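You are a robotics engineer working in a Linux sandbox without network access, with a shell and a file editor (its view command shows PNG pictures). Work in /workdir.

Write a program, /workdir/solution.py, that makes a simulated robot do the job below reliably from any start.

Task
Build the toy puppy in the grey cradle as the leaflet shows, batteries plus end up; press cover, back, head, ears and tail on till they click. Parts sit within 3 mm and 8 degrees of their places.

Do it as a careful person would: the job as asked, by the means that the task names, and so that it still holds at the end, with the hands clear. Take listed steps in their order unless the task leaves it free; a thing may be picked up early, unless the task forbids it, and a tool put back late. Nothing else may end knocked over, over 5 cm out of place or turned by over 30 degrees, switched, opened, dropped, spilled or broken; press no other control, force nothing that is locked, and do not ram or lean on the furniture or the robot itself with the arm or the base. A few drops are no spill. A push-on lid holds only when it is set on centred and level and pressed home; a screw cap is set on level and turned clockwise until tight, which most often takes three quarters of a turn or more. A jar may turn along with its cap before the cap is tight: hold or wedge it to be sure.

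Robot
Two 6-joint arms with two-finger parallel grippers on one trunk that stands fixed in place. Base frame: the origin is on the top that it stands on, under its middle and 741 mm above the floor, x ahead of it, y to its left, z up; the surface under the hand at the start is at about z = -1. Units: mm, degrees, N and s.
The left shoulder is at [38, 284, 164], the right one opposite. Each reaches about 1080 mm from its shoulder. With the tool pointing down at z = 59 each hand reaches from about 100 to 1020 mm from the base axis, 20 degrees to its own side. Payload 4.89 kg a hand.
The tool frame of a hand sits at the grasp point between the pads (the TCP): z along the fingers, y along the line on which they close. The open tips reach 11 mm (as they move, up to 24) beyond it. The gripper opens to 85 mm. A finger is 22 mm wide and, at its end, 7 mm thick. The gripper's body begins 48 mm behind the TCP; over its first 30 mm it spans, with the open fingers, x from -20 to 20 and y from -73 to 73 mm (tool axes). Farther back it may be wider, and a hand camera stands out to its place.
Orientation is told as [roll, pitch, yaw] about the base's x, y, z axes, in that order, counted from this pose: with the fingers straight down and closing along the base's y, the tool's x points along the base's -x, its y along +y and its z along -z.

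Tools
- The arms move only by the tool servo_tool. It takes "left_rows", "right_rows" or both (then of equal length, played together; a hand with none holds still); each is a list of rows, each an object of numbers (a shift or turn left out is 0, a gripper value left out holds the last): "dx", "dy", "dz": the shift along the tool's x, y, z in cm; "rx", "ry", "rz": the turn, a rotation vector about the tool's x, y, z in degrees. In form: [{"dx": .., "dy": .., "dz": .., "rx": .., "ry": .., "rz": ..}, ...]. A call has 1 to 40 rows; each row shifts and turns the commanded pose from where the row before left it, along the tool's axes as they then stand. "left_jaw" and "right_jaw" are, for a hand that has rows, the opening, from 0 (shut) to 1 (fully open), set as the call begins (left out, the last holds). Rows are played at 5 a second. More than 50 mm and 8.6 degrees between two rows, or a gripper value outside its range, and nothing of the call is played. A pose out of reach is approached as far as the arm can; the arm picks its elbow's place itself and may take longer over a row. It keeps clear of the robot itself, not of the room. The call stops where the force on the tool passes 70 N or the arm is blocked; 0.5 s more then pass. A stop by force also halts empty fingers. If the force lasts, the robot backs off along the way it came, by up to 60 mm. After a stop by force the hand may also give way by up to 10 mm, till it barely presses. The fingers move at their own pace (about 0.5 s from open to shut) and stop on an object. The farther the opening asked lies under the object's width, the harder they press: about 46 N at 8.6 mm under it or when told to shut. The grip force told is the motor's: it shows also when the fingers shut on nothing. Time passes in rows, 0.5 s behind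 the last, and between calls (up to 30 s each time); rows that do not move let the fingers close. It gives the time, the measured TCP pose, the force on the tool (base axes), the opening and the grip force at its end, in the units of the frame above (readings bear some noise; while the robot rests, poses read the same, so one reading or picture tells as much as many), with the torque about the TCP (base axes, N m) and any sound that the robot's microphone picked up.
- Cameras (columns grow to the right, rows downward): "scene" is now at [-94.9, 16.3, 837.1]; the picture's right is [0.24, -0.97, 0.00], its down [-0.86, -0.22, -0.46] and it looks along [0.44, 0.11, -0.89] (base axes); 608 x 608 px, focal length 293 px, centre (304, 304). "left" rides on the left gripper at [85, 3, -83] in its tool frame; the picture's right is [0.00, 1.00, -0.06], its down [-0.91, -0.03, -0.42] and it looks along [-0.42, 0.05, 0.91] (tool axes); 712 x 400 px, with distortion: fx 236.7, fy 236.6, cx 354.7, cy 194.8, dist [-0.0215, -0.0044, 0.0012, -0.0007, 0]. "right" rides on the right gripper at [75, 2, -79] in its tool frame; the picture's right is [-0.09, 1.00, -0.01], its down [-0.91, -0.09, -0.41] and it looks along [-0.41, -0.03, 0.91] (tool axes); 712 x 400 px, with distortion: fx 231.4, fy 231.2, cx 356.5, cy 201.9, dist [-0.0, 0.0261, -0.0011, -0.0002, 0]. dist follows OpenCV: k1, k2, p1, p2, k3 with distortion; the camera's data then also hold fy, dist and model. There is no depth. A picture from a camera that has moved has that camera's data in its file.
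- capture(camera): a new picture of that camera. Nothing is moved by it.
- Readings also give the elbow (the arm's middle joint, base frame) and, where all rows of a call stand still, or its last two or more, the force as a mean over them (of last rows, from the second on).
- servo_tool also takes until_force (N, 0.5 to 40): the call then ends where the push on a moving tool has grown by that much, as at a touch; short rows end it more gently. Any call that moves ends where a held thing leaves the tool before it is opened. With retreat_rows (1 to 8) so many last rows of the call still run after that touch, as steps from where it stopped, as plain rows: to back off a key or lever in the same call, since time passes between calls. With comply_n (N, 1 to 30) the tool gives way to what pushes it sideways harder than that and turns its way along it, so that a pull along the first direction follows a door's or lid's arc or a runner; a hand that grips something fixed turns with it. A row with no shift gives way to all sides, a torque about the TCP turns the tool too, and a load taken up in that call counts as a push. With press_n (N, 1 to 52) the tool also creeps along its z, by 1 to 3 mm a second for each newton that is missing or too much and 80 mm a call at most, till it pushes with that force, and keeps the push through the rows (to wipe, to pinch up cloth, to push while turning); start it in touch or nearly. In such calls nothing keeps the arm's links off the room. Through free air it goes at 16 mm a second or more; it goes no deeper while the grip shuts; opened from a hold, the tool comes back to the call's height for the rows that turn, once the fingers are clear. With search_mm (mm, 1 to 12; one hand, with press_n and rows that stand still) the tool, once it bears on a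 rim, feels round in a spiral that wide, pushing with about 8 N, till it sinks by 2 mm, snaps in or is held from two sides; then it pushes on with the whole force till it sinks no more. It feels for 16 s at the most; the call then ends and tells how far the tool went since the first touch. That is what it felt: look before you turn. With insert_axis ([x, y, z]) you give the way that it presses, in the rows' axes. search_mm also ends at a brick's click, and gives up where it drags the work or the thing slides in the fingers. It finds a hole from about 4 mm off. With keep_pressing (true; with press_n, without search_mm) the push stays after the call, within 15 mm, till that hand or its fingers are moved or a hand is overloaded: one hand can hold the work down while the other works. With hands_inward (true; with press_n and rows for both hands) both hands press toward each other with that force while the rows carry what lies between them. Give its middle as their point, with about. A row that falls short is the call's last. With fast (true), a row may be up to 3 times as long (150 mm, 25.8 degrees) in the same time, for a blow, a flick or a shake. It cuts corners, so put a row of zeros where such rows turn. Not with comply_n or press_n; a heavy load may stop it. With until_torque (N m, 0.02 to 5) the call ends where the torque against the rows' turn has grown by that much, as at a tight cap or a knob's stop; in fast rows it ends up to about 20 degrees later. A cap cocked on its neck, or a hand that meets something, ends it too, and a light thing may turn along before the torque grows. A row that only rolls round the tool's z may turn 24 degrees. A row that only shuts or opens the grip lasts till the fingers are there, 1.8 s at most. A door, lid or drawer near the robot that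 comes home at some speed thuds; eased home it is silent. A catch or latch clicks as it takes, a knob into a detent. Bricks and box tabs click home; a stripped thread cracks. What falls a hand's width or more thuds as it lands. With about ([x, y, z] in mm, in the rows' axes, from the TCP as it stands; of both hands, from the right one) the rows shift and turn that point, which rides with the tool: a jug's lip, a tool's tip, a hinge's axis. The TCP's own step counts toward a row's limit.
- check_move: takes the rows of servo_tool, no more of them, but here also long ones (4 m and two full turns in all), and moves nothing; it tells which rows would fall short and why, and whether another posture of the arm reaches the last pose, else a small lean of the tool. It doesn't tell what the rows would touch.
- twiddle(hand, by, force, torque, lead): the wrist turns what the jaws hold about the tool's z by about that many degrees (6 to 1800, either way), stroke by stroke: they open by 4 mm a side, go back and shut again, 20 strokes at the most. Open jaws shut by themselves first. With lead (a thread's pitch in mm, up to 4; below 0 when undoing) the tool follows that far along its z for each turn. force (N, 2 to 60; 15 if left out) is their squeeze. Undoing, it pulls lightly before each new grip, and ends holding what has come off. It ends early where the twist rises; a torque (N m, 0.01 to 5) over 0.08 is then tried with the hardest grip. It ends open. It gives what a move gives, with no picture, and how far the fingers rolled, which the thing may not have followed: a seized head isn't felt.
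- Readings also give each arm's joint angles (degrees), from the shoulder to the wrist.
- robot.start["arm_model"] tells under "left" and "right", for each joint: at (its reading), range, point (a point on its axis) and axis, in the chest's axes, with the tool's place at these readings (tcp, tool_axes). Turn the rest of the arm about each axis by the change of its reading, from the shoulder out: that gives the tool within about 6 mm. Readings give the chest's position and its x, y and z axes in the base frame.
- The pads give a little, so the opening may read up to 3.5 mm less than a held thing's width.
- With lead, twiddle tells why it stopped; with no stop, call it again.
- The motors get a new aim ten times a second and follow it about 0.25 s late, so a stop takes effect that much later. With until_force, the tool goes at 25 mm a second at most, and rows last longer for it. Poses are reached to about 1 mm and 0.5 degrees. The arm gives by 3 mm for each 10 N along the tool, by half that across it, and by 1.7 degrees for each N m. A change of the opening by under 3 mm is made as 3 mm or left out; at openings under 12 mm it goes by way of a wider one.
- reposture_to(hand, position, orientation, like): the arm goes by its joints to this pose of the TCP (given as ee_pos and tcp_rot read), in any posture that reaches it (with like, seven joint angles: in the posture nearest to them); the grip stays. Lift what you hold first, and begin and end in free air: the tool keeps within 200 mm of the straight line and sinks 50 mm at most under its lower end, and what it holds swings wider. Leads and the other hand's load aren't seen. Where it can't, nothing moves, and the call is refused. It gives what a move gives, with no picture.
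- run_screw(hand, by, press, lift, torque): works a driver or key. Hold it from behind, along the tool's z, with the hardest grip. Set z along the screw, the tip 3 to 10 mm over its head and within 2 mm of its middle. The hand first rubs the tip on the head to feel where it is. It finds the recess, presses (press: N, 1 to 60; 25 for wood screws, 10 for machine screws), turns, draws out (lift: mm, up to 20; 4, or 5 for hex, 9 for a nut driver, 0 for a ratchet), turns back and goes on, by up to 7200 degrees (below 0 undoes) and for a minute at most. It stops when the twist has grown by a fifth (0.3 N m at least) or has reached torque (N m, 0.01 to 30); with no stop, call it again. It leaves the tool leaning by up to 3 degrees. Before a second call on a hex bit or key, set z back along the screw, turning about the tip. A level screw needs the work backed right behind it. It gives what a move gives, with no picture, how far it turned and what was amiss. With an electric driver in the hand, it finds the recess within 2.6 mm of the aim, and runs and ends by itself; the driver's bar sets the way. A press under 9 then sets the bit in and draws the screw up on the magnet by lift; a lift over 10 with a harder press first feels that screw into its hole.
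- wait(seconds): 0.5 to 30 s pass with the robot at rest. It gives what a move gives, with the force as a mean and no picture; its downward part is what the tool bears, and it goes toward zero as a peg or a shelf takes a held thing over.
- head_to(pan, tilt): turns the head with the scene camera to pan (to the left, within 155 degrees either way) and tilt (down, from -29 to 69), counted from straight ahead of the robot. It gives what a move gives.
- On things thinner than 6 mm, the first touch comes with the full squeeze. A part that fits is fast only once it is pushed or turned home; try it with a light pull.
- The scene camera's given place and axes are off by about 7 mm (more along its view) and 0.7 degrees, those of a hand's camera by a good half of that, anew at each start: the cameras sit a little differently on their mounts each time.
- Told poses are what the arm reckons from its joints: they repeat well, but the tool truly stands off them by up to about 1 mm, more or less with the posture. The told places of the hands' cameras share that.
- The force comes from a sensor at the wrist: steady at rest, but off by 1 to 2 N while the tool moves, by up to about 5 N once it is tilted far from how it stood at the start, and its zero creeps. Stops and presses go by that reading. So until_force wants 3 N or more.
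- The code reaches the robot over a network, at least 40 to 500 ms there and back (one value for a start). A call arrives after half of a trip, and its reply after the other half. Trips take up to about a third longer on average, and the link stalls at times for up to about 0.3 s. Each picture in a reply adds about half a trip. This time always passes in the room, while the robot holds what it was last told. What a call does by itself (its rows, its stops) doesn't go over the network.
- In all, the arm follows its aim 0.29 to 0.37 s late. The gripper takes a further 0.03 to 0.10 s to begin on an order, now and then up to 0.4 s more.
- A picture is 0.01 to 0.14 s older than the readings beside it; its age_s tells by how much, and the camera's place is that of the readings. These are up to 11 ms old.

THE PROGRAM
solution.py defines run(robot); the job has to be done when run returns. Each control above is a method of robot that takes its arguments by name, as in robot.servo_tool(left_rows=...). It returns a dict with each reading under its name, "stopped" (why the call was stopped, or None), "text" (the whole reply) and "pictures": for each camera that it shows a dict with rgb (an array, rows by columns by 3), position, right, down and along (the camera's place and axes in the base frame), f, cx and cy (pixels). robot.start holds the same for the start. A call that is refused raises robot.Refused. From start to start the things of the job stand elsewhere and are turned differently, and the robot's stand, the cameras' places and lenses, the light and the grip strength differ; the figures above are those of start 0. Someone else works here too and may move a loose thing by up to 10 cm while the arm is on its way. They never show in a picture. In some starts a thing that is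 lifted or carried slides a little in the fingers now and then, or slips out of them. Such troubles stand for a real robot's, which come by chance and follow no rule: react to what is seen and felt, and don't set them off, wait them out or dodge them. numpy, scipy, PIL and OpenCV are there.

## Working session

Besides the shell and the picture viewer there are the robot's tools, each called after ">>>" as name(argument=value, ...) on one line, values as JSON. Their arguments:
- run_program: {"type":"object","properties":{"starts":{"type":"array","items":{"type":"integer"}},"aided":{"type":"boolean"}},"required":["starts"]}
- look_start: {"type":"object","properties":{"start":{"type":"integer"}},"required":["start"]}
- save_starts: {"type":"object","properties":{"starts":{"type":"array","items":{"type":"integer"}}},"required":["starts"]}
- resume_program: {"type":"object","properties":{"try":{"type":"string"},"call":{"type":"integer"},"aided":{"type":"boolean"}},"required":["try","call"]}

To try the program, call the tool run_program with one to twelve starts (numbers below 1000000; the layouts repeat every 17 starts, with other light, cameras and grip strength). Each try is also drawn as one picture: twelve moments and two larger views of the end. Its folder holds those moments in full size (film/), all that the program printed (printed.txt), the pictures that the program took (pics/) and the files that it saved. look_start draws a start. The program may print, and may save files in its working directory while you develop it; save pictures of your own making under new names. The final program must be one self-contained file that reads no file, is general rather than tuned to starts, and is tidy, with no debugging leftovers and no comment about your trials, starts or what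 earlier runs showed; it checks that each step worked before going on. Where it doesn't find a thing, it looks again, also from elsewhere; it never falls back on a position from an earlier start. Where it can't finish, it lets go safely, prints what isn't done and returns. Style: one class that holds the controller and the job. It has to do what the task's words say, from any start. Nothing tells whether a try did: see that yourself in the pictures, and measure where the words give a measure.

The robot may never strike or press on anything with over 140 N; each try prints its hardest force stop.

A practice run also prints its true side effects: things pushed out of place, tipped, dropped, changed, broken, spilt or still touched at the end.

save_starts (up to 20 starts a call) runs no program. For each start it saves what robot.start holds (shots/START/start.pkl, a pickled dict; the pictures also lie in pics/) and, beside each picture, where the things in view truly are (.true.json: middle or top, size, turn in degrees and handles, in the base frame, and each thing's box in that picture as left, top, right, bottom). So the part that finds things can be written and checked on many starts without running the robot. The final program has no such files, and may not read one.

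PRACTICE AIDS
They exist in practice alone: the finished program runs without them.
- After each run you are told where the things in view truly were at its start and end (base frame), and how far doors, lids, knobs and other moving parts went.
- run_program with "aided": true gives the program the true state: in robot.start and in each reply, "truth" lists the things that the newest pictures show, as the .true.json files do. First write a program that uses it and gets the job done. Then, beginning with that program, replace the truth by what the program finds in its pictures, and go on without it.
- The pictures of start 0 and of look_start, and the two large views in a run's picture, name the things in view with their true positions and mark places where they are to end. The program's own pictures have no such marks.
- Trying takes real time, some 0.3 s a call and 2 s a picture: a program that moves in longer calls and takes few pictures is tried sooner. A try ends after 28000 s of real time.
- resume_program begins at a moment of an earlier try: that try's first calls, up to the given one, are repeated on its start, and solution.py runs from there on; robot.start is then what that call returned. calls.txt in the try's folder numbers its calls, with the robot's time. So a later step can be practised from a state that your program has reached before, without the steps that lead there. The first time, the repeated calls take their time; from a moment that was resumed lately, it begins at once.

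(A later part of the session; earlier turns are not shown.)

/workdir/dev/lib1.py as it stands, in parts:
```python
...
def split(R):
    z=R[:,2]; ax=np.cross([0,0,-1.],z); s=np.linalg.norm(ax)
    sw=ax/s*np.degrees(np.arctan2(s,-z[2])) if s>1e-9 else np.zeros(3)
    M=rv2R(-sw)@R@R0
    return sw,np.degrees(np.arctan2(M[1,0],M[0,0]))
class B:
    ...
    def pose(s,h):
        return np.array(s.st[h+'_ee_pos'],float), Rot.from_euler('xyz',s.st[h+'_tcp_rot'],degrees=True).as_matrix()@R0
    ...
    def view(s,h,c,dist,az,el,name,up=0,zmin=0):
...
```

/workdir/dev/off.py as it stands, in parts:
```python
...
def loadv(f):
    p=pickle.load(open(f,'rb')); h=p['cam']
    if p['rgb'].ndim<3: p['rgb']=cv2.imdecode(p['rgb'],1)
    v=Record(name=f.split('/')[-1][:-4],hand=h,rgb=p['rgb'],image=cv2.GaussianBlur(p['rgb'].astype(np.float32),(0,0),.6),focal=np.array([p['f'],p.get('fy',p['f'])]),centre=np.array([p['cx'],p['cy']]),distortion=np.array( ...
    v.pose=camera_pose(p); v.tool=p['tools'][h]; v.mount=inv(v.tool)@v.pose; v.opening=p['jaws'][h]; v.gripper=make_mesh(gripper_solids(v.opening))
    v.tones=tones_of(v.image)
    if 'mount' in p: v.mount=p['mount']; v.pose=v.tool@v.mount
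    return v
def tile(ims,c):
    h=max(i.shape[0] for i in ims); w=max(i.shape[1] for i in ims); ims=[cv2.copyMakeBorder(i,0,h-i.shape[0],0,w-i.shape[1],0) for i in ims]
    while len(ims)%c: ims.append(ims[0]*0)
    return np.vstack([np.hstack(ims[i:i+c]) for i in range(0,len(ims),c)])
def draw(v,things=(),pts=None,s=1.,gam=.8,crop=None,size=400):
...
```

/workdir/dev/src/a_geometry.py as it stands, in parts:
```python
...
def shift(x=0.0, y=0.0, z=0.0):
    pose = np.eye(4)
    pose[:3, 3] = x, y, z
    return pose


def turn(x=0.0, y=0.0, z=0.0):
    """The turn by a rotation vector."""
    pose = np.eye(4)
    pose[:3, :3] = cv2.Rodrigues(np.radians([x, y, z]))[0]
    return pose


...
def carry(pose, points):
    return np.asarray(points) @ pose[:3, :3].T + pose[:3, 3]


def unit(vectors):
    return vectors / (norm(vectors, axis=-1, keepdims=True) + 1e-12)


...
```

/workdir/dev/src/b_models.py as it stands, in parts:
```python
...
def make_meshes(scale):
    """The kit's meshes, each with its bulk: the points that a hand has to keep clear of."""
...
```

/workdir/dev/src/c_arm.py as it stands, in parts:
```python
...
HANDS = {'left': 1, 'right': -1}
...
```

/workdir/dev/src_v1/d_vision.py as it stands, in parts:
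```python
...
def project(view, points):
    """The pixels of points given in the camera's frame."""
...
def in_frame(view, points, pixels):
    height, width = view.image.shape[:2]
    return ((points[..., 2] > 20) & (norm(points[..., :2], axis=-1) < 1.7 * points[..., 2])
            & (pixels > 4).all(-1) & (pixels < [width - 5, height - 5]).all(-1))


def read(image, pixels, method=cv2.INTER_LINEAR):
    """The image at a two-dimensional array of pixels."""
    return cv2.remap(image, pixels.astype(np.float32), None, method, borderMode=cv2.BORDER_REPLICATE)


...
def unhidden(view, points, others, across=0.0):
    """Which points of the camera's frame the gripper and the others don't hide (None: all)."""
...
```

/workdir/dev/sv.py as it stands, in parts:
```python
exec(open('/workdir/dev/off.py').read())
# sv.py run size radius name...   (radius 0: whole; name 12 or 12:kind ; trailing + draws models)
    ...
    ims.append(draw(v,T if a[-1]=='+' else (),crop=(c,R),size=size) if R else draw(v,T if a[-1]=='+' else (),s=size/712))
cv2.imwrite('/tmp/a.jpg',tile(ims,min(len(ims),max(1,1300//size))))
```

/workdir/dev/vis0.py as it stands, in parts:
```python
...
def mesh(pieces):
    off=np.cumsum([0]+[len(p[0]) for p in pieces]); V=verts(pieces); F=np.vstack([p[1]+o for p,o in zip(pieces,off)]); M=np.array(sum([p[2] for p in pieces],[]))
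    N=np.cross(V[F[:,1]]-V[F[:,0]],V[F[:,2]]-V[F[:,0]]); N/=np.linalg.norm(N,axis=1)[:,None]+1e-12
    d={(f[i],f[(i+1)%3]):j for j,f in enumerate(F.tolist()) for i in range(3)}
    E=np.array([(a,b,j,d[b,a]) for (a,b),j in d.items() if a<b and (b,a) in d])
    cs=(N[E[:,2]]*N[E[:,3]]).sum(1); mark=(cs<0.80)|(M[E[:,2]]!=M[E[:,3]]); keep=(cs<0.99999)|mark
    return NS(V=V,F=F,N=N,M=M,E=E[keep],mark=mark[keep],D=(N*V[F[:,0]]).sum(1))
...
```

```bash
cd /workdir && cat dev/src/b_*.py
```

```text
# ------------------------------------------------------------------------------ meshes

def loft(rings, colours, ends=(True, True)):
    """A solid through rings of corners: its corners, triangles and their colours."""
    rings = np.array(rings, float)
    count, size = rings.shape[:2]
    colours = colours.split() if ' ' in colours else [colours] * (count - 1)
    corners, faces, paints = list(rings.reshape(-1, 3)), [], []
    around = [(i, (i + 1) % size) for i in range(size)]
    for ring, (i, j) in itertools.product(range(count - 1), around):
        a, b = ring * size + i, ring * size + j
        faces += [(a, b, b + size), (a, b + size, a + size)]
        paints += [colours[ring]] * 2
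    for ring, closed in zip((0, count - 1), ends):
        if closed:
            first, middle = ring * size, len(corners)
            corners.append(rings[ring].mean(0))
            faces += [(first + i, first + j, middle)[::1 if ring else -1] for i, j in around]
            paints += [colours[-1 if ring else 0]] * size
    return np.array(corners), np.array(faces), paints


def rectangle(x0, x1, y0, y1, z):
    return [(x0, y0, z), (x1, y0, z), (x1, y1, z), (x0, y1, z)]


def rounded(a, b, radius, z, steps=5):
    signs = (1, 1), (-1, 1), (-1, -1), (1, -1)
    return [(sx * (a - radius) + radius * np.cos(t), sy * (b - radius) + radius * np.sin(t), z)
            for quarter, (sx, sy) in enumerate(signs)
            for t in (quarter + np.linspace(0, 1, steps)) * np.pi / 2]


def oval(a, b, z, x=0.0, y=0.0, power=2.0, steps=20):
    t = np.arange(steps) * 2 * np.pi / steps
    r = (abs(np.cos(t)) ** power + abs(np.sin(t)) ** power) ** (-1 / power)
    return np.c_[x + a * r * np.cos(t), y + b * r * np.sin(t), np.full(steps, z)]


def placed(pose, solid):
    corners, faces, paints = solid
    return carry(pose, corners), faces, paints


def paired(*solids):
    """The solids and their copies half a turn round."""
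    return list(solids) + [placed(turn(z=180), solid) for solid in solids]


def box(x0, x1, y0, y1, z0, z1, colour):
    return loft([rectangle(x0, x1, y0, y1, z) for z in (z0, z1)], colour)


def spindle(profile, colours, x=0.0, y=0.0, steps=20, ends=(True, True)):
    return loft([oval(r, r, z, x, y, steps=steps) for r, z in profile], colours, ends)


def slab(outline, ys, colours):
    """An outline in x and z, drawn out along y."""
    return placed(turn(x=90), loft([[(p[0], p[1], -y) for p in outline] for y in ys[::-1]], colours))


def disc(x, z, radius, y0, y1, colour, steps=16):
    return slab(oval(radius, radius, 0, x, z, steps=steps), (y0, y1), colour)


def peg(x, y, a, b, z0, z1, chamfer, lead):
    return loft([rectangle(x - a + e, x + a - e, y - b + e, y + b - e, z)
                 for e, z in ((0, z0), (0, z1 - lead), (chamfer, z1))], 'tan')


def bead(x, y, z):
    return spindle([(5 * np.cos(t), z + 5 * np.sin(t)) for t in np.linspace(-1.3, 1.3, 5)],
                   'black', x, y, 10)


def cradle_solids():
    def guide(inner, outer):
        return loft([rectangle(inner + e, outer, -12, 12, z)
                     for e, z in ((0, RAIL), (0, 51), (3, 55))], 'white')
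    return [box(-104.1, 104.1, -56.1, 56.1, -7, 0, 'grey'),
            box(-95.4, 95.4, -15.5, 15.5, 0, RAIL, 'grey'),
            *paired(guide(85.4, 94.5), placed(turn(z=90), guide(29.4, 36.5)),
                    box(-13.7, 13.7, 15.5, 36.4, 0, RAIL, 'grey'))]


def belly_solids():
    def rim(a, b, radius):
        notch = (6.8, 29.9), (4.4, 25.8), (4.39, 17.4), (-4.39, 17.4), (-4.4, 25.8), (-6.8, 29.9)
        plain = rounded(a, b, radius, 29.9)
        half = plain[:5] + [(x + dx, b, z) for x in (52, -52) for dx, z in notch] + plain[5:10]
        return np.vstack([half, np.array(half) * [-1, -1, 1]])
    outer, inner = rim(85, 29, 12.3), rim(81.9, 25.9, 9.2)
    return [loft([outer * [1, 1, 0], outer, inner, inner * [1, 1, 0] + [0, 0, 3]], 'cream'),
            box(-73.9, -52.1, -18.8, 18.8, 3, 37.7, 'black'),
            *[spindle([(7.7, 37.7), (7.7, 37.75)], 'black', -63, y) for y in (8.6, -8.6)],
            *paired(spindle([(5, 3), (5, 37), (2.6, 41.3)], 'cream', 16.5, steps=12),
                    box(19, 31, 23.2, 25.6, 3, 35.9, 'cream'),
                    box(-31, -19, 23.2, 25.6, 3, 35.9, 'cream'),
                    box(79.1, 81.6, -8, 8, 3, 35.9, 'cream'))]


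def gearbox_solids():
    bosses = ((-49.5, 39.8), (-45.5, 63.8), (2.5, 71.8), (21.5, 69.8), (43.5, 59.8), (50, 35.9),
              (35.5, 13.9), (16.5, 8))
    casing = ((7.8, 7.4), (38.5, 14.1), (45.4, 23.4), (50.4, 44.2), (49.7, 56.9), (37.5, 64.7),
              (29.7, 71.2), (-1.2, 75.4), (-8.1, 72), (-36, 69), (-42.5, 69.7), (-50.8, 59.6),
              (-47.5, 35.9), (7, 36))
    wheels = ((23.6, 39.9, 25.3, -11.9, 0), (23.6, 39.9, 18.3, -14.9, 0), (-18.5, 56.2, 14.7, -12.9, 0),
              (-41.6, 48.1, 6.9, -14.1, 0), (32.8, 30.2, 13, 0, 12.3), (-34.5, 49.9, 11.4, 0, 12.7))
    return [slab(casing, (-9.5, 9.5), 'orange'),
            *[disc(x, z, 4.2, -12.8, 12.8, 'orange', 8) for x, z in bosses],
            *[disc(*wheel, 'orange') for wheel in wheels],
            box(-46.5, 8, -13.2, 13.2, 0, 36.4, 'orange'),
            box(-22.5, -8.5, -13.5, 12.7, 73.7, 78.7, 'orange'),
            box(18.9, 27.6, 9.5, 22.2, 50.9, 63.9, 'orange'),
            box(8, 18.5, 9.5, 21, 52.3, 64.5, 'metal'),
            box(-11.6, 6.8, 9.5, 15.6, 66.4, 69.4, 'pink'),
            disc(-3.4, 59.7, 7.9, 9.5, 19.4, 'pink', 12),
            disc(23.6, 39.9, 6.4, -17.7, 0, 'green', 12)]


def battery_solids():
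    return [spindle([(7.1, z) for z in (0, 35.3, 46.7, 48.3)], 'green yellow metal'),
            spindle([(2.6, 48.3), (2.6, 50)], 'metal', steps=12)]


def cover_solids():
    outside = [rounded(11.5, 20, 3.4, z) for z in (0, 19)]
    return [loft([rounded(8, 16.5, 0.3, z) for z in (16, 0)] + outside, 'grey')]


def leg_solids(inward):
    """A leg whose hip pin points along +y (inward 1) or -y (inward -1)."""
    hip = spindle([(13, -6), (15, -4), (15, 4), (13, 6)], 'tan', 0, HIP, 24)
    paw = (16.8, 10.9, 0), (17.1, 11.5, 3), (17, 11.2, 8), (14.7, 9.3, 12.5), (11.8, 7, 14.8)
    return [placed(turn(x=90), hip),
            loft([rounded(a, 5.5, 2, z, 2) for a, z in ((9.4, 14.8), (11.9, 52))], 'tan', (True, False)),
            disc(0, HIP, 4, *sorted((6 * inward, 10.3 * inward)), 'tan', 12),
            disc(0, HIP, 6.8, *sorted((10.3 * inward, 12.2 * inward)), 'tan'),
            loft([oval(a, b, z, 4.9, power=3, steps=24) for a, b, z in paw], 'cream')]


def back_solids():
    profile = (0, 0), (0, 45.2), (1.8, 53), (4.5, 57.5), (7.3, 60.5), (12.2, 62)
    return [loft([rounded(85 - e, 29, 11.6 - e / 2, z) * np.array([1, 1 - e / 29, 1])
                  for e, z in profile], 'tan'),
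            peg(55, 0, 7, 7, 62, 84, 2, 3), peg(-60, 0, 4, 4, 62, 70, 1.2, 2),
            *[disc(x, z, r, -29.1 - r / 100, 29.1 + r / 100, 'brown', 20)
              for x, z, r in ((-8, 26, 13), (-24, 33, 8), (22, 15, 6))]]


def tail_solids():
    rings = (9.4, 0, 0), (8.4, -0.3, 12), (6.8, -2.4, 25), (6.2, -6.5, 35), (4.2, -11.2, 43), (2, -14, 47)
    return [loft([oval(r, r, z, x) for r, x, z in rings], 'brown brown brown cream cream')]


def collar_solids():
    profile = (10.5, 0), (17, 0), (17, 10), (10.5, 10), (10.5, 0), (11, 0)
    return [spindle(profile, 'red', steps=28, ends=(False, False))]


def head_solids():
    skull = ((19, 19.4, 0), (25.3, 24.6, 7), (27.4, 26.6, 15), (27.4, 27.1, 23), (27.1, 27, 31),
             (24.8, 25.9, 39), (20.4, 23.2, 44.9))
    snout = (16.3, 11.8, 24), (14.9, 11.4, 38), (12.6, 9.2, 45.1)
    return [loft([oval(a, b, z, power=3, steps=28) for a, b, z in skull], 'tan'),
            *[peg(-3, y, 2.5, 4, 44.9, 51.8, 1, 1.7) for y in (13, -13)],
            placed(turn(z=90) @ turn(x=90),
                   loft([oval(a, b, x, 0, 14.8, power=3) for a, b, x in snout], 'cream')),
            bead(46.3, 0, 19.7), bead(24.1, 10.5, 32.6), bead(24.1, -10.5, 32.6)]


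def ear_solids():
    rings = (6.5, 9.3, 0), (6.5, 10.4, 8), (5.7, 9.6, 16), (4.3, 6.4, 24), (2.5, 2.9, 30)
    return [loft([oval(a, b, z, power=3.2, steps=24) for a, b, z in rings], 'brown')]


RAIL = 40.9
HIP = 61.8
SOLIDS = {
    'cradle': cradle_solids(), 'belly': belly_solids(), 'gearbox': gearbox_solids(),
    'battery': battery_solids(), 'cover': cover_solids(), 'left leg': leg_solids(-1),
    'right leg': leg_solids(1), 'back': back_solids(), 'tail': tail_solids(),
    'collar': collar_solids(), 'head': head_solids(), 'ear': ear_solids()}


def make_mesh(solids, scale=1.0):
    """Joins solids into a mesh with its edges and a cloud of points on its surface."""
    firsts = np.cumsum([0] + [len(solid[0]) for solid in solids])
    corners = scale * np.vstack([solid[0] for solid in solids])
    faces = np.vstack([solid[1] + first for solid, first in zip(solids, firsts)])
    paints = np.array([paint for solid in solids for paint in solid[2]])
    a, b, c = corners[faces].transpose(1, 0, 2)
    normals = np.cross(b - a, c - a)
    areas = np.cumsum(norm(normals, axis=1)) / 2
    normals = unit(normals)
    owner = {(face[i - 1], face[i]): n for n, face in enumerate(faces.tolist()) for i in range(3)}
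    edges = np.array([(i, j, n, owner[j, i]) for (i, j), n in owner.items()
                      if i < j and (j, i) in owner])
    flatness = (normals[edges[:, 2]] * normals[edges[:, 3]]).sum(1)
    sharp = (flatness < 0.8) | (paints[edges[:, 2]] != paints[edges[:, 3]])
    kept = sharp | (flatness < 0.99999)
    count = int(np.clip(areas[-1] / 20, 300, 2500))
    under = np.searchsorted(areas, (np.arange(count) + 0.5) / count * areas[-1])
    weights = np.random.default_rng(0).dirichlet([1, 1, 1], count)
    return Record(corners=corners, faces=faces, normals=normals, paints=paints,
                  offsets=(normals * a).sum(1), edges=edges[kept], sharp=sharp[kept],
                  cloud=np.einsum('ij,ijk->ik', weights, corners[faces[under]]), under=under,
                  middle=(corners.min(0) + corners.max(0)) / 2, half=np.ptp(corners, axis=0) / 2)


def make_meshes(scale):
    """The kit's meshes, each with its bulk: the points that a hand has to keep clear of."""
    meshes = {name: make_mesh(solids, scale) for name, solids in SOLIDS.items()}
    block = make_mesh([box(-46.5, 45, -17.7, 22.2, 0, 75, 'orange')], scale)
    for name, mesh in meshes.items():
        mesh.bulk = np.vstack([mesh.cloud, block.cloud if name == 'gearbox' else mesh.corners])
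    return meshes


def standing(mesh, rest):
    """The pose at which a mesh in the given attitude stands on the origin."""
    return shift(*-carry(rest, mesh.middle)[:2], -carry(rest, mesh.bulk)[:, 2].min()) @ rest


def middle_of(thing):
    return carry(thing.pose, thing.mesh.middle)
```

```bash
cd /workdir && cat dev/src/d_*.py dev/src/f_*.py; cat dev/off.py
```

```text
# ------------------------------------------------------------------- models in pictures

def camera_pose(picture):
    left, _, right = np.linalg.svd(np.c_[picture['right'], picture['down'], picture['along']])
    pose = shift(*picture['position'])
    pose[:3, :3] = left @ right
    return pose


def project(view, points):
    """The pixels of points given in the camera's frame."""
    depth = np.maximum(points[..., 2], 1)
    x, y = points[..., 0] / depth, points[..., 1] / depth
    k1, k2, p1, p2 = view.distortion[:4]
    r2 = np.minimum(x * x + y * y, 4)
    gain = 1 + k1 * r2 + k2 * r2 * r2
    return view.centre + view.focal * np.stack([x * gain + 2 * p1 * x * y + p2 * (r2 + 2 * x * x),
                                                y * gain + p1 * (r2 + 2 * y * y) + 2 * p2 * x * y], -1)


def in_frame(view, points, pixels):
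    height, width = view.image.shape[:2]
    return ((points[..., 2] > 20) & (norm(points[..., :2], axis=-1) < 1.7 * points[..., 2])
            & (pixels > 4).all(-1) & (pixels < [width - 5, height - 5]).all(-1))


def read(image, pixels, method=cv2.INTER_LINEAR):
    """The image at a two-dimensional array of pixels."""
    return cv2.remap(image, pixels.astype(np.float32), None, method, borderMode=cv2.BORDER_REPLICATE)


def facing(mesh, seen):
    """The triangles that face a camera which sees the mesh at the given pose."""
    triangles = carry(seen, mesh.corners)[mesh.faces[mesh.normals @ inv(seen)[:3, 3] > mesh.offsets]]
    return triangles[(triangles[:, :, 2] > 5).all(1)]


def ray_depths(triangles, rays):
    """The depth at which each ray (x / z, y / z) first meets a triangle."""
    flat = triangles[:, :, :2] / triangles[:, :, 2:]
    if len(rays):
        triangles = triangles[(flat.max(1) > rays.min(0)).all(1) & (flat.min(1) < rays.max(0)).all(1)]
    triangles = triangles[abs(np.linalg.det(triangles)) > 1e-6]
    rays = np.c_[rays, np.ones(len(rays))].astype(np.float32)
    a, b, c = rays @ inv(triangles).astype(np.float32).transpose(2, 1, 0)
    return 1 / np.where((a >= 0) & (b >= 0) & (c >= 0), a + b + c, 0).max(1, initial=1e-9)


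def unhidden(view, points, others, across=0.0):
    """Which points of the camera's frame the gripper and the others don't hide (None: all)."""
    if others is None:
        return np.ones(len(points), bool)
    triangles = np.vstack([facing(view.gripper, inv(view.mount))]
                          + [facing(thing.mesh, inv(view.pose) @ thing.pose) for thing in others])
    rays = points[:, :2] / points[:, 2:]
    depths = ray_depths(triangles, np.vstack([rays + across, rays - across]))
    return depths.reshape(2, -1).min(0) > points[:, 2] - 4


def outline(view, mesh, seen, others=(), spacing=3.0):
    """Points along the contours and creases of a mesh that show in the view."""
    front = mesh.normals @ inv(seen)[:3, 3] > mesh.offsets
    one, two = front[mesh.edges[:, 2]], front[mesh.edges[:, 3]]
    shown = (one != two) | (one & mesh.sharp)
    edges = np.where(one[:, None], mesh.edges, mesh.edges[:, [1, 0, 3, 2]])[shown]
    corners = carry(seen, mesh.corners)
    a, b = corners[edges[:, 0]], corners[edges[:, 1]]
    lengths = np.minimum(norm(project(view, a) - project(view, b), axis=1), 500)
    ends = np.cumsum(lengths)
    count = int(np.clip(ends[-1] / spacing, 60, 900))
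    stations = (np.arange(count) + 0.5) / count * ends[-1]
    on = np.searchsorted(ends, stations)
    a, b, t = a[on], b[on], (1 - (ends[on] - stations) / (lengths[on] + 1e-9))[:, None]
    near, far = t * np.maximum(a[:, 2:], 1), (1 - t) * np.maximum(b[:, 2:], 1)
    points = a + (b - a) * near / (near + far)
    pixels = project(view, points)
    normals = unit(project(view, points + 0.05 * unit(b - a)) - pixels)[:, ::-1] * [-1, 1]
    kept = np.flatnonzero(in_frame(view, points, pixels))
    rays = points[kept, :2] / points[kept, 2:] + 0.3 * normals[kept] / view.focal
    kept = kept[ray_depths(facing(mesh, seen), rays) > points[kept, 2] - 1.5]
    kept = kept[unhidden(view, points[kept], others, 2 * normals[kept] / view.focal)]
    return Record(points=carry(inv(seen), points[kept]), pixels=pixels[kept], normals=normals[kept],
                  contour=(one != two)[shown][on[kept]], paints=mesh.paints[edges[on[kept], 2]])


def edge_candidates(view, line, reach):
    """Offsets and qualities of the three best picture edges across each outline point."""
    steps = np.arange(-reach - 1, reach + 1.01, 0.5)
    across = line.pixels[:, None] + steps[:, None] * line.normals[:, None]
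    along = line.normals[:, None, ::-1] * [1, -1]
    profile = sum(read(view.image, across + i * along, cv2.INTER_CUBIC) for i in (-1, 0, 1)) / 3
    change = profile[:, 2:] - profile[:, :-2]
    strength = np.sqrt(change.mean(2) ** 2 + 4.5 * change.var(2))
    before, here, after = strength[:, :-2], strength[:, 1:-1], strength[:, 2:]
    peaks = np.where((here > before) & (here >= after), here, 0)
    offsets = steps[2:-2] + 0.25 * (before - after) / np.minimum(before - 2 * here + after, -1e-6)
    best = np.argsort(-peaks, axis=1)[:, :3]
    offsets, peaks = np.take_along_axis(offsets, best, 1), np.take_along_axis(peaks, best, 1)
    quality = peaks ** 2 / (peaks ** 2 + 16) * np.minimum(1, 2 * peaks / (peaks[:, :1] + 1e-6))
    return np.where(peaks > 0, offsets, 99), quality


def fit_edges(items, seen, spread, reaches=(6, 3, 2)):
    """Finds the numbers x that bring the meshes' outlines onto the pictures' edges.

    items lists (view, mesh, things in the way); seen(x) gives each item's pose in its camera's
    frame; spread tells how far from zero each number is likely to be, or holds it with 0.
    """
    spread = np.array(spread, float)
    free, x = np.flatnonzero(spread), np.zeros(len(spread))
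    prior = np.diag(spread[free] ** -2)
    for reach in reaches:
        lines = {i: outline(view, mesh, pose, others)
                 for i, ((view, mesh, others), pose) in enumerate(zip(items, seen(x)))}
        lines = {i: line for i, line in lines.items() if len(line.points) > 3}
        if not lines:
            return Record(x=x, weights=np.zeros(1), items=np.zeros(1), doubt=spread)

        def offsets(x):
            poses = seen(x)
            return np.concatenate([
                ((project(items[i][0], carry(poses[i], line.points)) - line.pixels) * line.normals).sum(1)
                for i, line in lines.items()])

        found, quality = np.hstack([edge_candidates(items[i][0], line, reach) for i, line in lines.items()])
        slopes = np.stack([offsets(x + 0.01 * np.eye(len(x))[i]) / 0.01 for i in free], 1)
        change = np.zeros(len(free))
        for _ in range(8):
            misses = found - (slopes @ change)[:, None]
            weights = quality / (1 + (misses / (0.5 * reach - 0.35)) ** 2) ** 2
            misses, weights = misses[np.arange(len(misses)), weights.argmax(1)], weights.max(1)
            normal = slopes.T @ (slopes * weights[:, None]) + prior
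            change += np.linalg.solve(normal, slopes.T @ (weights * misses) - prior @ (x[free] + change))
        x[free] += change
    doubt = np.zeros(len(x))
    doubt[free] = np.sqrt(np.diag(inv(normal)))
    return Record(x=x, weights=weights, doubt=doubt,
                  items=np.repeat(list(lines), [len(line.points) for line in lines.values()]))


def mount_by_fingers(view):
    """Where the camera sits on its hand, judged by how it sees the fingertips."""
    items = [(view, make_mesh(finger_solids(view.opening)), None)]
    fits = []
    for across, down in itertools.product((0, -4, 4, -8, 8), (0, -5, 5)):
        mount = shift(down, across, down) @ view.mount
        fit = fit_edges(items, lambda x: [inv(nudged(mount, x))], [4, 4, 4, 0, 0, 0], (9, 6, 4, 3, 2))
        fits.append((fit.weights.mean(), nudged(mount, fit.x)))
    return max(fits, key=lambda fit: fit[0])[1]


# ------------------------------------------------------------------------ finding parts

TONES = {  # least and greatest brightness, redness, yellowness; all logarithmic
    'tan': (3.7, 5.7, 0.21, 0.5), 'orange': (3.7, 5.5, 0.34, 0.72), 'cream': (4.4, 5.7, 0.08, 0.18),
    'brown': (2.8, 4.6, 0.39, 0.48), 'red': (3.2, 4.9, 1.0, 0.58), 'green': (2.6, 4.4, -0.45, 0.15),
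    'yellow': (3.4, 5.2, 0.14, 0.58), 'metal': (4.3, 5.7, 0.03, 0.07), 'pink': (3.7, 5.2, 0.5, 0.38),
    'black': (2.0, 4.2, 0.04, 0.08), 'grey': (4.4, 5.7, 0.0, 0.01)}


def tones_of(colours):
    return np.log(colours + 8) @ np.float32([[1 / 3, 1, 0.5], [1 / 3, -1, 0.5], [1 / 3, 0, -1]])


def likeness(tones, paints):
    """How well tones suit the named paints, from 0 to 1, in light or in shade."""
    least, most, red, yellow = np.float32([TONES[paint] for paint in paints]).T
    bright, redness, yellowness = np.moveaxis(tones, -1, 0)
    vivid = np.hypot(red, yellow)
    depth = np.clip((redness * red + yellowness * yellow) / vivid ** 2, 0.7, 1.5)
    off = ((redness - depth * red) ** 2 + (yellowness - depth * yellow) ** 2) / (0.11 + 0.27 * vivid) ** 2
    return 1 / (1 + off + (bright - np.clip(bright, least, most)) ** 2 / 0.4) ** 2


def colour_votes(views, mesh, pose, offsets):
    """How well the contours of a mesh part its own colours from others, at each offset from a pose."""
    total, count = np.zeros(len(offsets)), 10
    for view in views:
        line = outline(view, mesh, inv(view.pose) @ pose, None, 50)
        points, normals = line.points[line.contour], line.normals[line.contour]
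        if len(points):
            points = carry(inv(view.pose), carry(pose, points) + offsets[:, None])
            pixels = project(view, points)
            step = normals * (1 + 1.5 * view.focal[0] / points[..., 2:])
            inner, outer = read(view.tones, pixels - step), read(view.tones, pixels + step)
            contrast = (inner - outer) ** 2 @ np.float32([1, 9, 6])
            shown = in_frame(view, points, pixels)
            total += (shown * likeness(inner, line.paints[line.contour]) * contrast / (contrast + 0.15)).sum(1)
            count = count + shown.sum(1)
    return total / count


def surface_likeness(view, mesh, others, seen):
    """How well each point that shows of a mesh's surface has its colour."""
    kept = np.flatnonzero((mesh.normals[mesh.under] * unit(inv(seen)[:3, 3] - mesh.cloud)).sum(1) > 0.3)
    kept = kept[::1 + len(kept) // 300]
    points = carry(seen, mesh.cloud[kept])
    pixels = project(view, points)
    shown = in_frame(view, points, pixels)
    shown[shown] = unhidden(view, points[shown], [Record(mesh=mesh, pose=view.pose @ seen), *others])
    return likeness(read(view.tones, pixels[None])[0], mesh.paints[mesh.under[kept]])[shown]


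def guess_poses(views, mesh, rest, places, turns, most):
    """The most promising poses of a mesh that rests in the given way on one of the places."""
    rest = standing(mesh, rest)
    skin = carry(rest, mesh.cloud - 2 * mesh.normals[mesh.under])
    core = np.argsort(norm(skin[:, :2], axis=1))[:96:6]
    promise = sum(likeness(read(view.tones, project(view, carry(inv(view.pose), places[:, None] + skin[core]))),
                           mesh.paints[mesh.under[core]]).sum(1) for view in views)
    places = places[promise >= 0.4 * promise.max()]
    blocks = np.unique((places - places.min(0)) // 90, axis=0, return_inverse=True)[1].ravel()
    votes = np.zeros((len(turns), len(places)))
    for block, (i, yaw) in itertools.product(set(blocks), enumerate(turns)):
        middle = places[blocks == block].mean(0)
        votes[i, blocks == block] = colour_votes(views, mesh, shift(*middle) @ turn(z=yaw) @ rest,
                                                 places[blocks == block] - middle)
    poses = []
    for _ in range(most):
        near = norm(places - places[votes.max(0).argmax()], axis=1) < 6 + mesh.half[0] / 2
        local, votes = votes * near, votes * ~near
        least = 0.7 * local.max()
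        for _ in range(3):
            i, j = np.unravel_index(local.argmax(), local.shape)
            if local[i, j] > least:
                poses.append(shift(*places[j]) @ turn(z=turns[i]) @ rest)
            local[abs(wrap(turns - turns[i])) < 50] = 0
    return poses


import sys,glob,pickle,time,os
os.environ.setdefault('OMP_NUM_THREADS','1')
exec(compile(''.join(open(f).read() for f in sorted(glob.glob('/workdir/dev/src/[a-z]_*.py'))),'src','exec'))
np.set_printoptions(precision=2,suppress=True,linewidth=200)
def loadv(f):
    p=pickle.load(open(f,'rb')); h=p['cam']
    if p['rgb'].ndim<3: p['rgb']=cv2.imdecode(p['rgb'],1)
    v=Record(name=f.split('/')[-1][:-4],hand=h,rgb=p['rgb'],image=cv2.GaussianBlur(p['rgb'].astype(np.float32),(0,0),.6),focal=np.array([p['f'],p.get('fy',p['f'])]),centre=np.array([p['cx'],p['cy']]),distortion=np.array(p.get('dist',np.zeros(5))),truth=p.get('truth'),raw=p)
    v.pose=camera_pose(p); v.tool=p['tools'][h]; v.mount=inv(v.tool)@v.pose; v.opening=p['jaws'][h]; v.gripper=make_mesh(gripper_solids(v.opening))
    v.tones=tones_of(v.image)
    if 'mount' in p: v.mount=p['mount']; v.pose=v.tool@v.mount
    return v
def tile(ims,c):
    h=max(i.shape[0] for i in ims); w=max(i.shape[1] for i in ims); ims=[cv2.copyMakeBorder(i,0,h-i.shape[0],0,w-i.shape[1],0) for i in ims]
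    while len(ims)%c: ims.append(ims[0]*0)
    return np.vstack([np.hstack(ims[i:i+c]) for i in range(0,len(ims),c)])
def draw(v,things=(),pts=None,s=1.,gam=.8,crop=None,size=400):
    H,W=v.rgb.shape[:2]; c=np.array([W,H])/2; sz=np.array([int(W*s),int(H*s)]); k=-s
    if crop is not None:
        P=carry(inv(v.pose),crop[0]); c=project(v,P); k=-size/2/(crop[1]*v.focal[0]/P[2]); sz=np.array([size,size])
    im=cv2.warpAffine((255*(v.rgb[...,::-1]/255.)**gam).astype(np.uint8),np.c_[np.eye(2)*k,sz/2-k*c],tuple(map(int,sz)),flags=cv2.INTER_CUBIC)
    def dots(U,col):
        for p in (U-c)*k+sz/2: cv2.circle(im,(int(p[0]*16),int(p[1]*16)),9,col,-1,cv2.LINE_AA,4)
    for i,t in enumerate(things): dots(outline(v,t.mesh,inv(v.pose)@t.pose,[o for o in things if o is not t],2.).pixels,[(0,0,255),(0,255,0),(255,0,255),(255,255,0)][i%4])
    if pts is not None: dots(project(v,carry(inv(v.pose),pts)),(0,255,255))
    cv2.putText(im,v.name,(3,12),0,.4,(0,255,255),1); return im
```

```bash
cd /workdir && cat > dev/cv.py <<'E'
exec(open('/workdir/dev/off.py').read())
ims=[]
for d in sys.argv[1:]:
    got=[]
    for f in sorted(glob.glob(d+'/s0[01]*.pkl'))[10:18]:
        v=loadv(f); t=[t for t in v.truth or [] if 'cover' in t['name']]
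        if t:
            c=np.array(t[0]['centre'],float); P=carry(inv(v.pose),c)
            if in_frame(v,P,project(v,P)) and norm(P)<420:
                im=draw(v,(),crop=(c,45),size=160,gam=1); cv2.putText(im,d.split('start')[1],(3,30),0,.5,(0,0,255),1); got.append(im)
                top=c+[0,0,9.5]; u=project(v,carry(inv(v.pose),top)); 
                if len(got)<3: print(d,read(v.image,u[None,None])[0,0].round(),read(v.tones,u[None,None])[0,0])
    ims+=got[:2]
cv2.imwrite('/tmp/a.jpg',tile(ims,8))
E
python3 dev/cv.py runs/017_start* runs/016_start{8,9,10} runs/015_start2; ls runs | tr '\n' ' '
```

```text
runs/017_start11 [110. 108. 108.] [4.76 0.02 0.01]
runs/017_start11 [153. 150. 151.] [5.07 0.02 0.  ]
runs/017_start12 [100. 109. 112.] [ 4.74 -0.08 -0.07]
runs/017_start12 [129. 144. 151.] [ 5.   -0.1  -0.09]
runs/017_start13 [111. 128. 130.] [ 4.87 -0.13 -0.08]
runs/017_start13 [124. 144. 147.] [ 4.98 -0.14 -0.09]
runs/017_start14 [123. 138. 134.] [ 4.94 -0.11 -0.03]
runs/017_start14 [131. 148. 143.] [ 5.   -0.12 -0.02]
runs/017_start15 [123. 132. 127.] [ 4.91 -0.06  0.  ]
runs/017_start15 [137. 147. 141.] [ 5.01 -0.06  0.  ]
runs/017_start16 [97. 97. 85.] [4.61 0.   0.12]
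runs/017_start16 [126. 125. 112.] [4.86 0.   0.11]
runs/016_start8 [112. 114. 107.] [ 4.78 -0.02  0.06]
runs/016_start8 [145. 148. 141.] [ 5.03 -0.02  0.04]
runs/016_start9 [85. 83. 80.] [4.5  0.02 0.04]
runs/016_start9 [101.  99.  98.] [4.68 0.02 0.02]
runs/016_start10 [ 97.  96. 101.] [ 4.67  0.01 -0.05]
runs/016_start10 [121. 121. 128.] [ 4.88  0.   -0.05]
runs/015_start2 [130. 134. 135.] [ 4.95 -0.03 -0.02]
runs/015_start2 [147. 153. 155.] [ 5.07 -0.03 -0.03]
002_start1 003_start0 004_start0 006_start0 007_start0 008_start14 009_start14 010_start12 010_start16 010_start2 010_start7 011_start16 012_start0 012_start1 012_start10 012_start11 012_start2 012_start3 012_start4 012_start5 012_start6 012_start7 012_start8 012_start9 013_start11 013_start7 014_start11 015_start16 015_start2 016_start10 016_start16 016_start8 016_start9 017_start11 017_start12 017_start13 017_start14 017_start15 017_start16 
```

View /tmp/a.jpg

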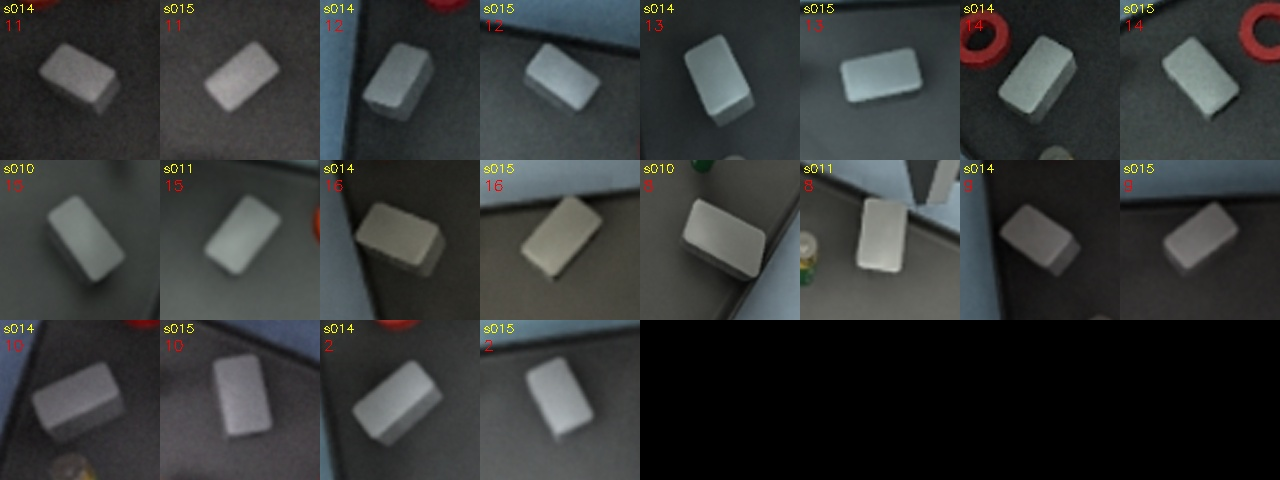

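```bash
cd /workdir && cat > dev/wb.py <<'E'
exec(open('/workdir/dev/off.py').read())
def shown(view,mesh,pose,others):
    seen=inv(view.pose)@pose
    kept = np.flatnonzero((mesh.normals[mesh.under] * unit(inv(seen)[:3, 3] - mesh.cloud)).sum(1) > 0.3)
    points = carry(seen, mesh.cloud[kept]); pixels = project(view, points); s = in_frame(view, points, pixels)
    s[s] = unhidden(view, points[s], [Record(mesh=mesh, pose=pose), *others])
    return read(view.tones, pixels[None])[0][s], mesh.paints[mesh.under[kept]][s], (mesh.normals[mesh.under[kept]]@pose[2,:3])[s]
if __name__=='__main__':
  for d in sys.argv[1:]:
    fs=sorted(glob.glob(d+'/s*.pkl')); r=loadv(fs[18]).raw; ms=make_meshes(r['scale'])
    T=[Record(kind=q,pose=p,mesh=ms[q]) for q,p in r['things']]
    V=[loadv(f) for f in fs[:18]]
    t=[t for v in V for t in v.truth if 'cover' in t['name']][-1]
    T=[q for q in T if q.kind!='cover']+[Record(kind='cover',mesh=ms['cover'],pose=shift(*t['centre'])@turn(z=t['yaw'])@shift(*-ms['cover'].middle))]
    for h in HANDS:
        a=[shown(v,ms['cradle'],T[0].pose,[]) for v in V[2:10] if v.hand==h]; to,pa,up=[np.concatenate(x) for x in zip(*a)]
        ref=np.median(to[(pa=='grey')&(up>.9)],0)
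        out='%-3s %s ref %s side %s white %s'%(d.split('start')[1],h[0],ref,np.median(to[(pa=='grey')&(up<.5)],0)-ref,np.median(to[pa=='white'],0)-ref)
        for q in T[1:]:
            if q.kind in('cover','belly'):
                a=[shown(v,q.mesh,q.pose,[o for o in T if o is not q]) for v in V[10:] if v.hand==h and norm(v.pose[:3,3]-q.pose[:3,3])<450]
                if a:
                    to,pa,up=[np.concatenate(x) for x in zip(*a)]
                    if len(to)>100: out+=' %s %s'%(q.kind,np.median(to,0)-ref)
        print(' '.join(out.split()))
E
python3 dev/wb.py runs/017_start* runs/016_start{8,9,10} runs/015_start2
```

```text
11 l ref [ 4.72 -0.05 -0.05] side [-0.52 -0.02 -0.03] white [0.27 0.05 0.07] belly [0.15 0.11 0.16]
11 r ref [ 4.76 -0.02 -0.03] side [-0.47 -0.02 -0.03] white [0.32 0.05 0.06] cover [0.08 0.03 0.04]
12 l ref [ 4.73 -0.09 -0.11] side [-0.44 -0.02 -0.01] white [0.43 0.08 0.08] belly [-0.01 0.13 0.16]
12 r ref [ 4.94 -0.16 -0.09] side [-0.55 -0.03 -0.02] white [0.33 0.08 0.07] cover [-0.11 0.06 0.01]
13 l ref [ 4.64 -0.08 -0.03] side [-0.49 -0.02 -0.01] white [0.43 0.07 0.08] belly [0.11 0.12 0.18]
13 r ref [ 4.79 -0.18 -0.12] side [-0.55 -0.02 -0.01] white [0.37 0.08 0.08] cover [0.07 0.05 0.04]
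14 l ref [ 4.56 -0.11 -0.08] side [-0.64 -0.03 -0.02] white [0.19 0.06 0.06] belly [0.1 0.12 0.17]
14 r ref [ 4.78 -0.15 -0.05] side [-0.63 -0.03 -0.03] white [0.36 0.07 0.06] cover [0.1 0.05 0.02]
15 l ref [ 4.62 -0.1 -0.04] side [-0.5 -0.02 -0.05] white [0.38 0.06 0.09] cover [0.23 0.04 0.04]
15 r ref [ 4.72 -0.04 -0.14] side [-0.54 -0.02 -0.05] white [0.34 0.06 0.09] belly [-0.16 0.11 0.24]
16 l ref [ 4.48 -0.03 -0.01] side [-0.56 -0.04 -0.03] white [0.4 0.06 0.07] belly [0.13 0.12 0.21]
16 r ref [ 4.71 -0.04 0.07] side [-0.56 -0.03 -0.03] white [0.28 0.07 0.06] cover [0.02 0.05 0.04]
8 l ref [ 4.8 -0.08 0. ] side [-0.5 -0.04 -0.05] white [0.38 0.08 0.08] cover [0.18 0.06 0.04]
8 r ref [ 4.93 -0.12 -0.03] side [-0.5 -0.04 -0.05] white [0.37 0.08 0.08] belly [-0.35 0.14 0.23]
9 l ref [4.41 0.01 0.01] side [-0.38 -0.02 -0.03] white [0.46 0.08 0.08] belly [0.35 0.13 0.19]
9 r ref [ 4.52 -0.04 -0.02] side [-0.41 -0.02 -0.03] white [0.43 0.08 0.09] cover [0.01 0.06 0.05]
10 l ref [ 4.58 -0.11 -0.07] side [-0.68 -0.04 -0.05] white [0.32 0.07 0.09] belly [0.22 0.12 0.2 ]
10 r ref [ 4.82 -0.03 -0.08] side [-0.68 -0.05 -0.06] white [0.19 0.07 0.08] cover [-0.04 0.04 0.04]
2 l ref [ 4.71 -0.1 -0.05] side [-0.45 -0.01 -0.02] white [0.38 0.06 0.08] belly [0.22 0.1 0.21]
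2 r ref [ 4.88 -0.08 -0.07] side [-0.45 -0.02 -0.03] white [0.39 0.06 0.08] cover [0.06 0.05 0.04]
```

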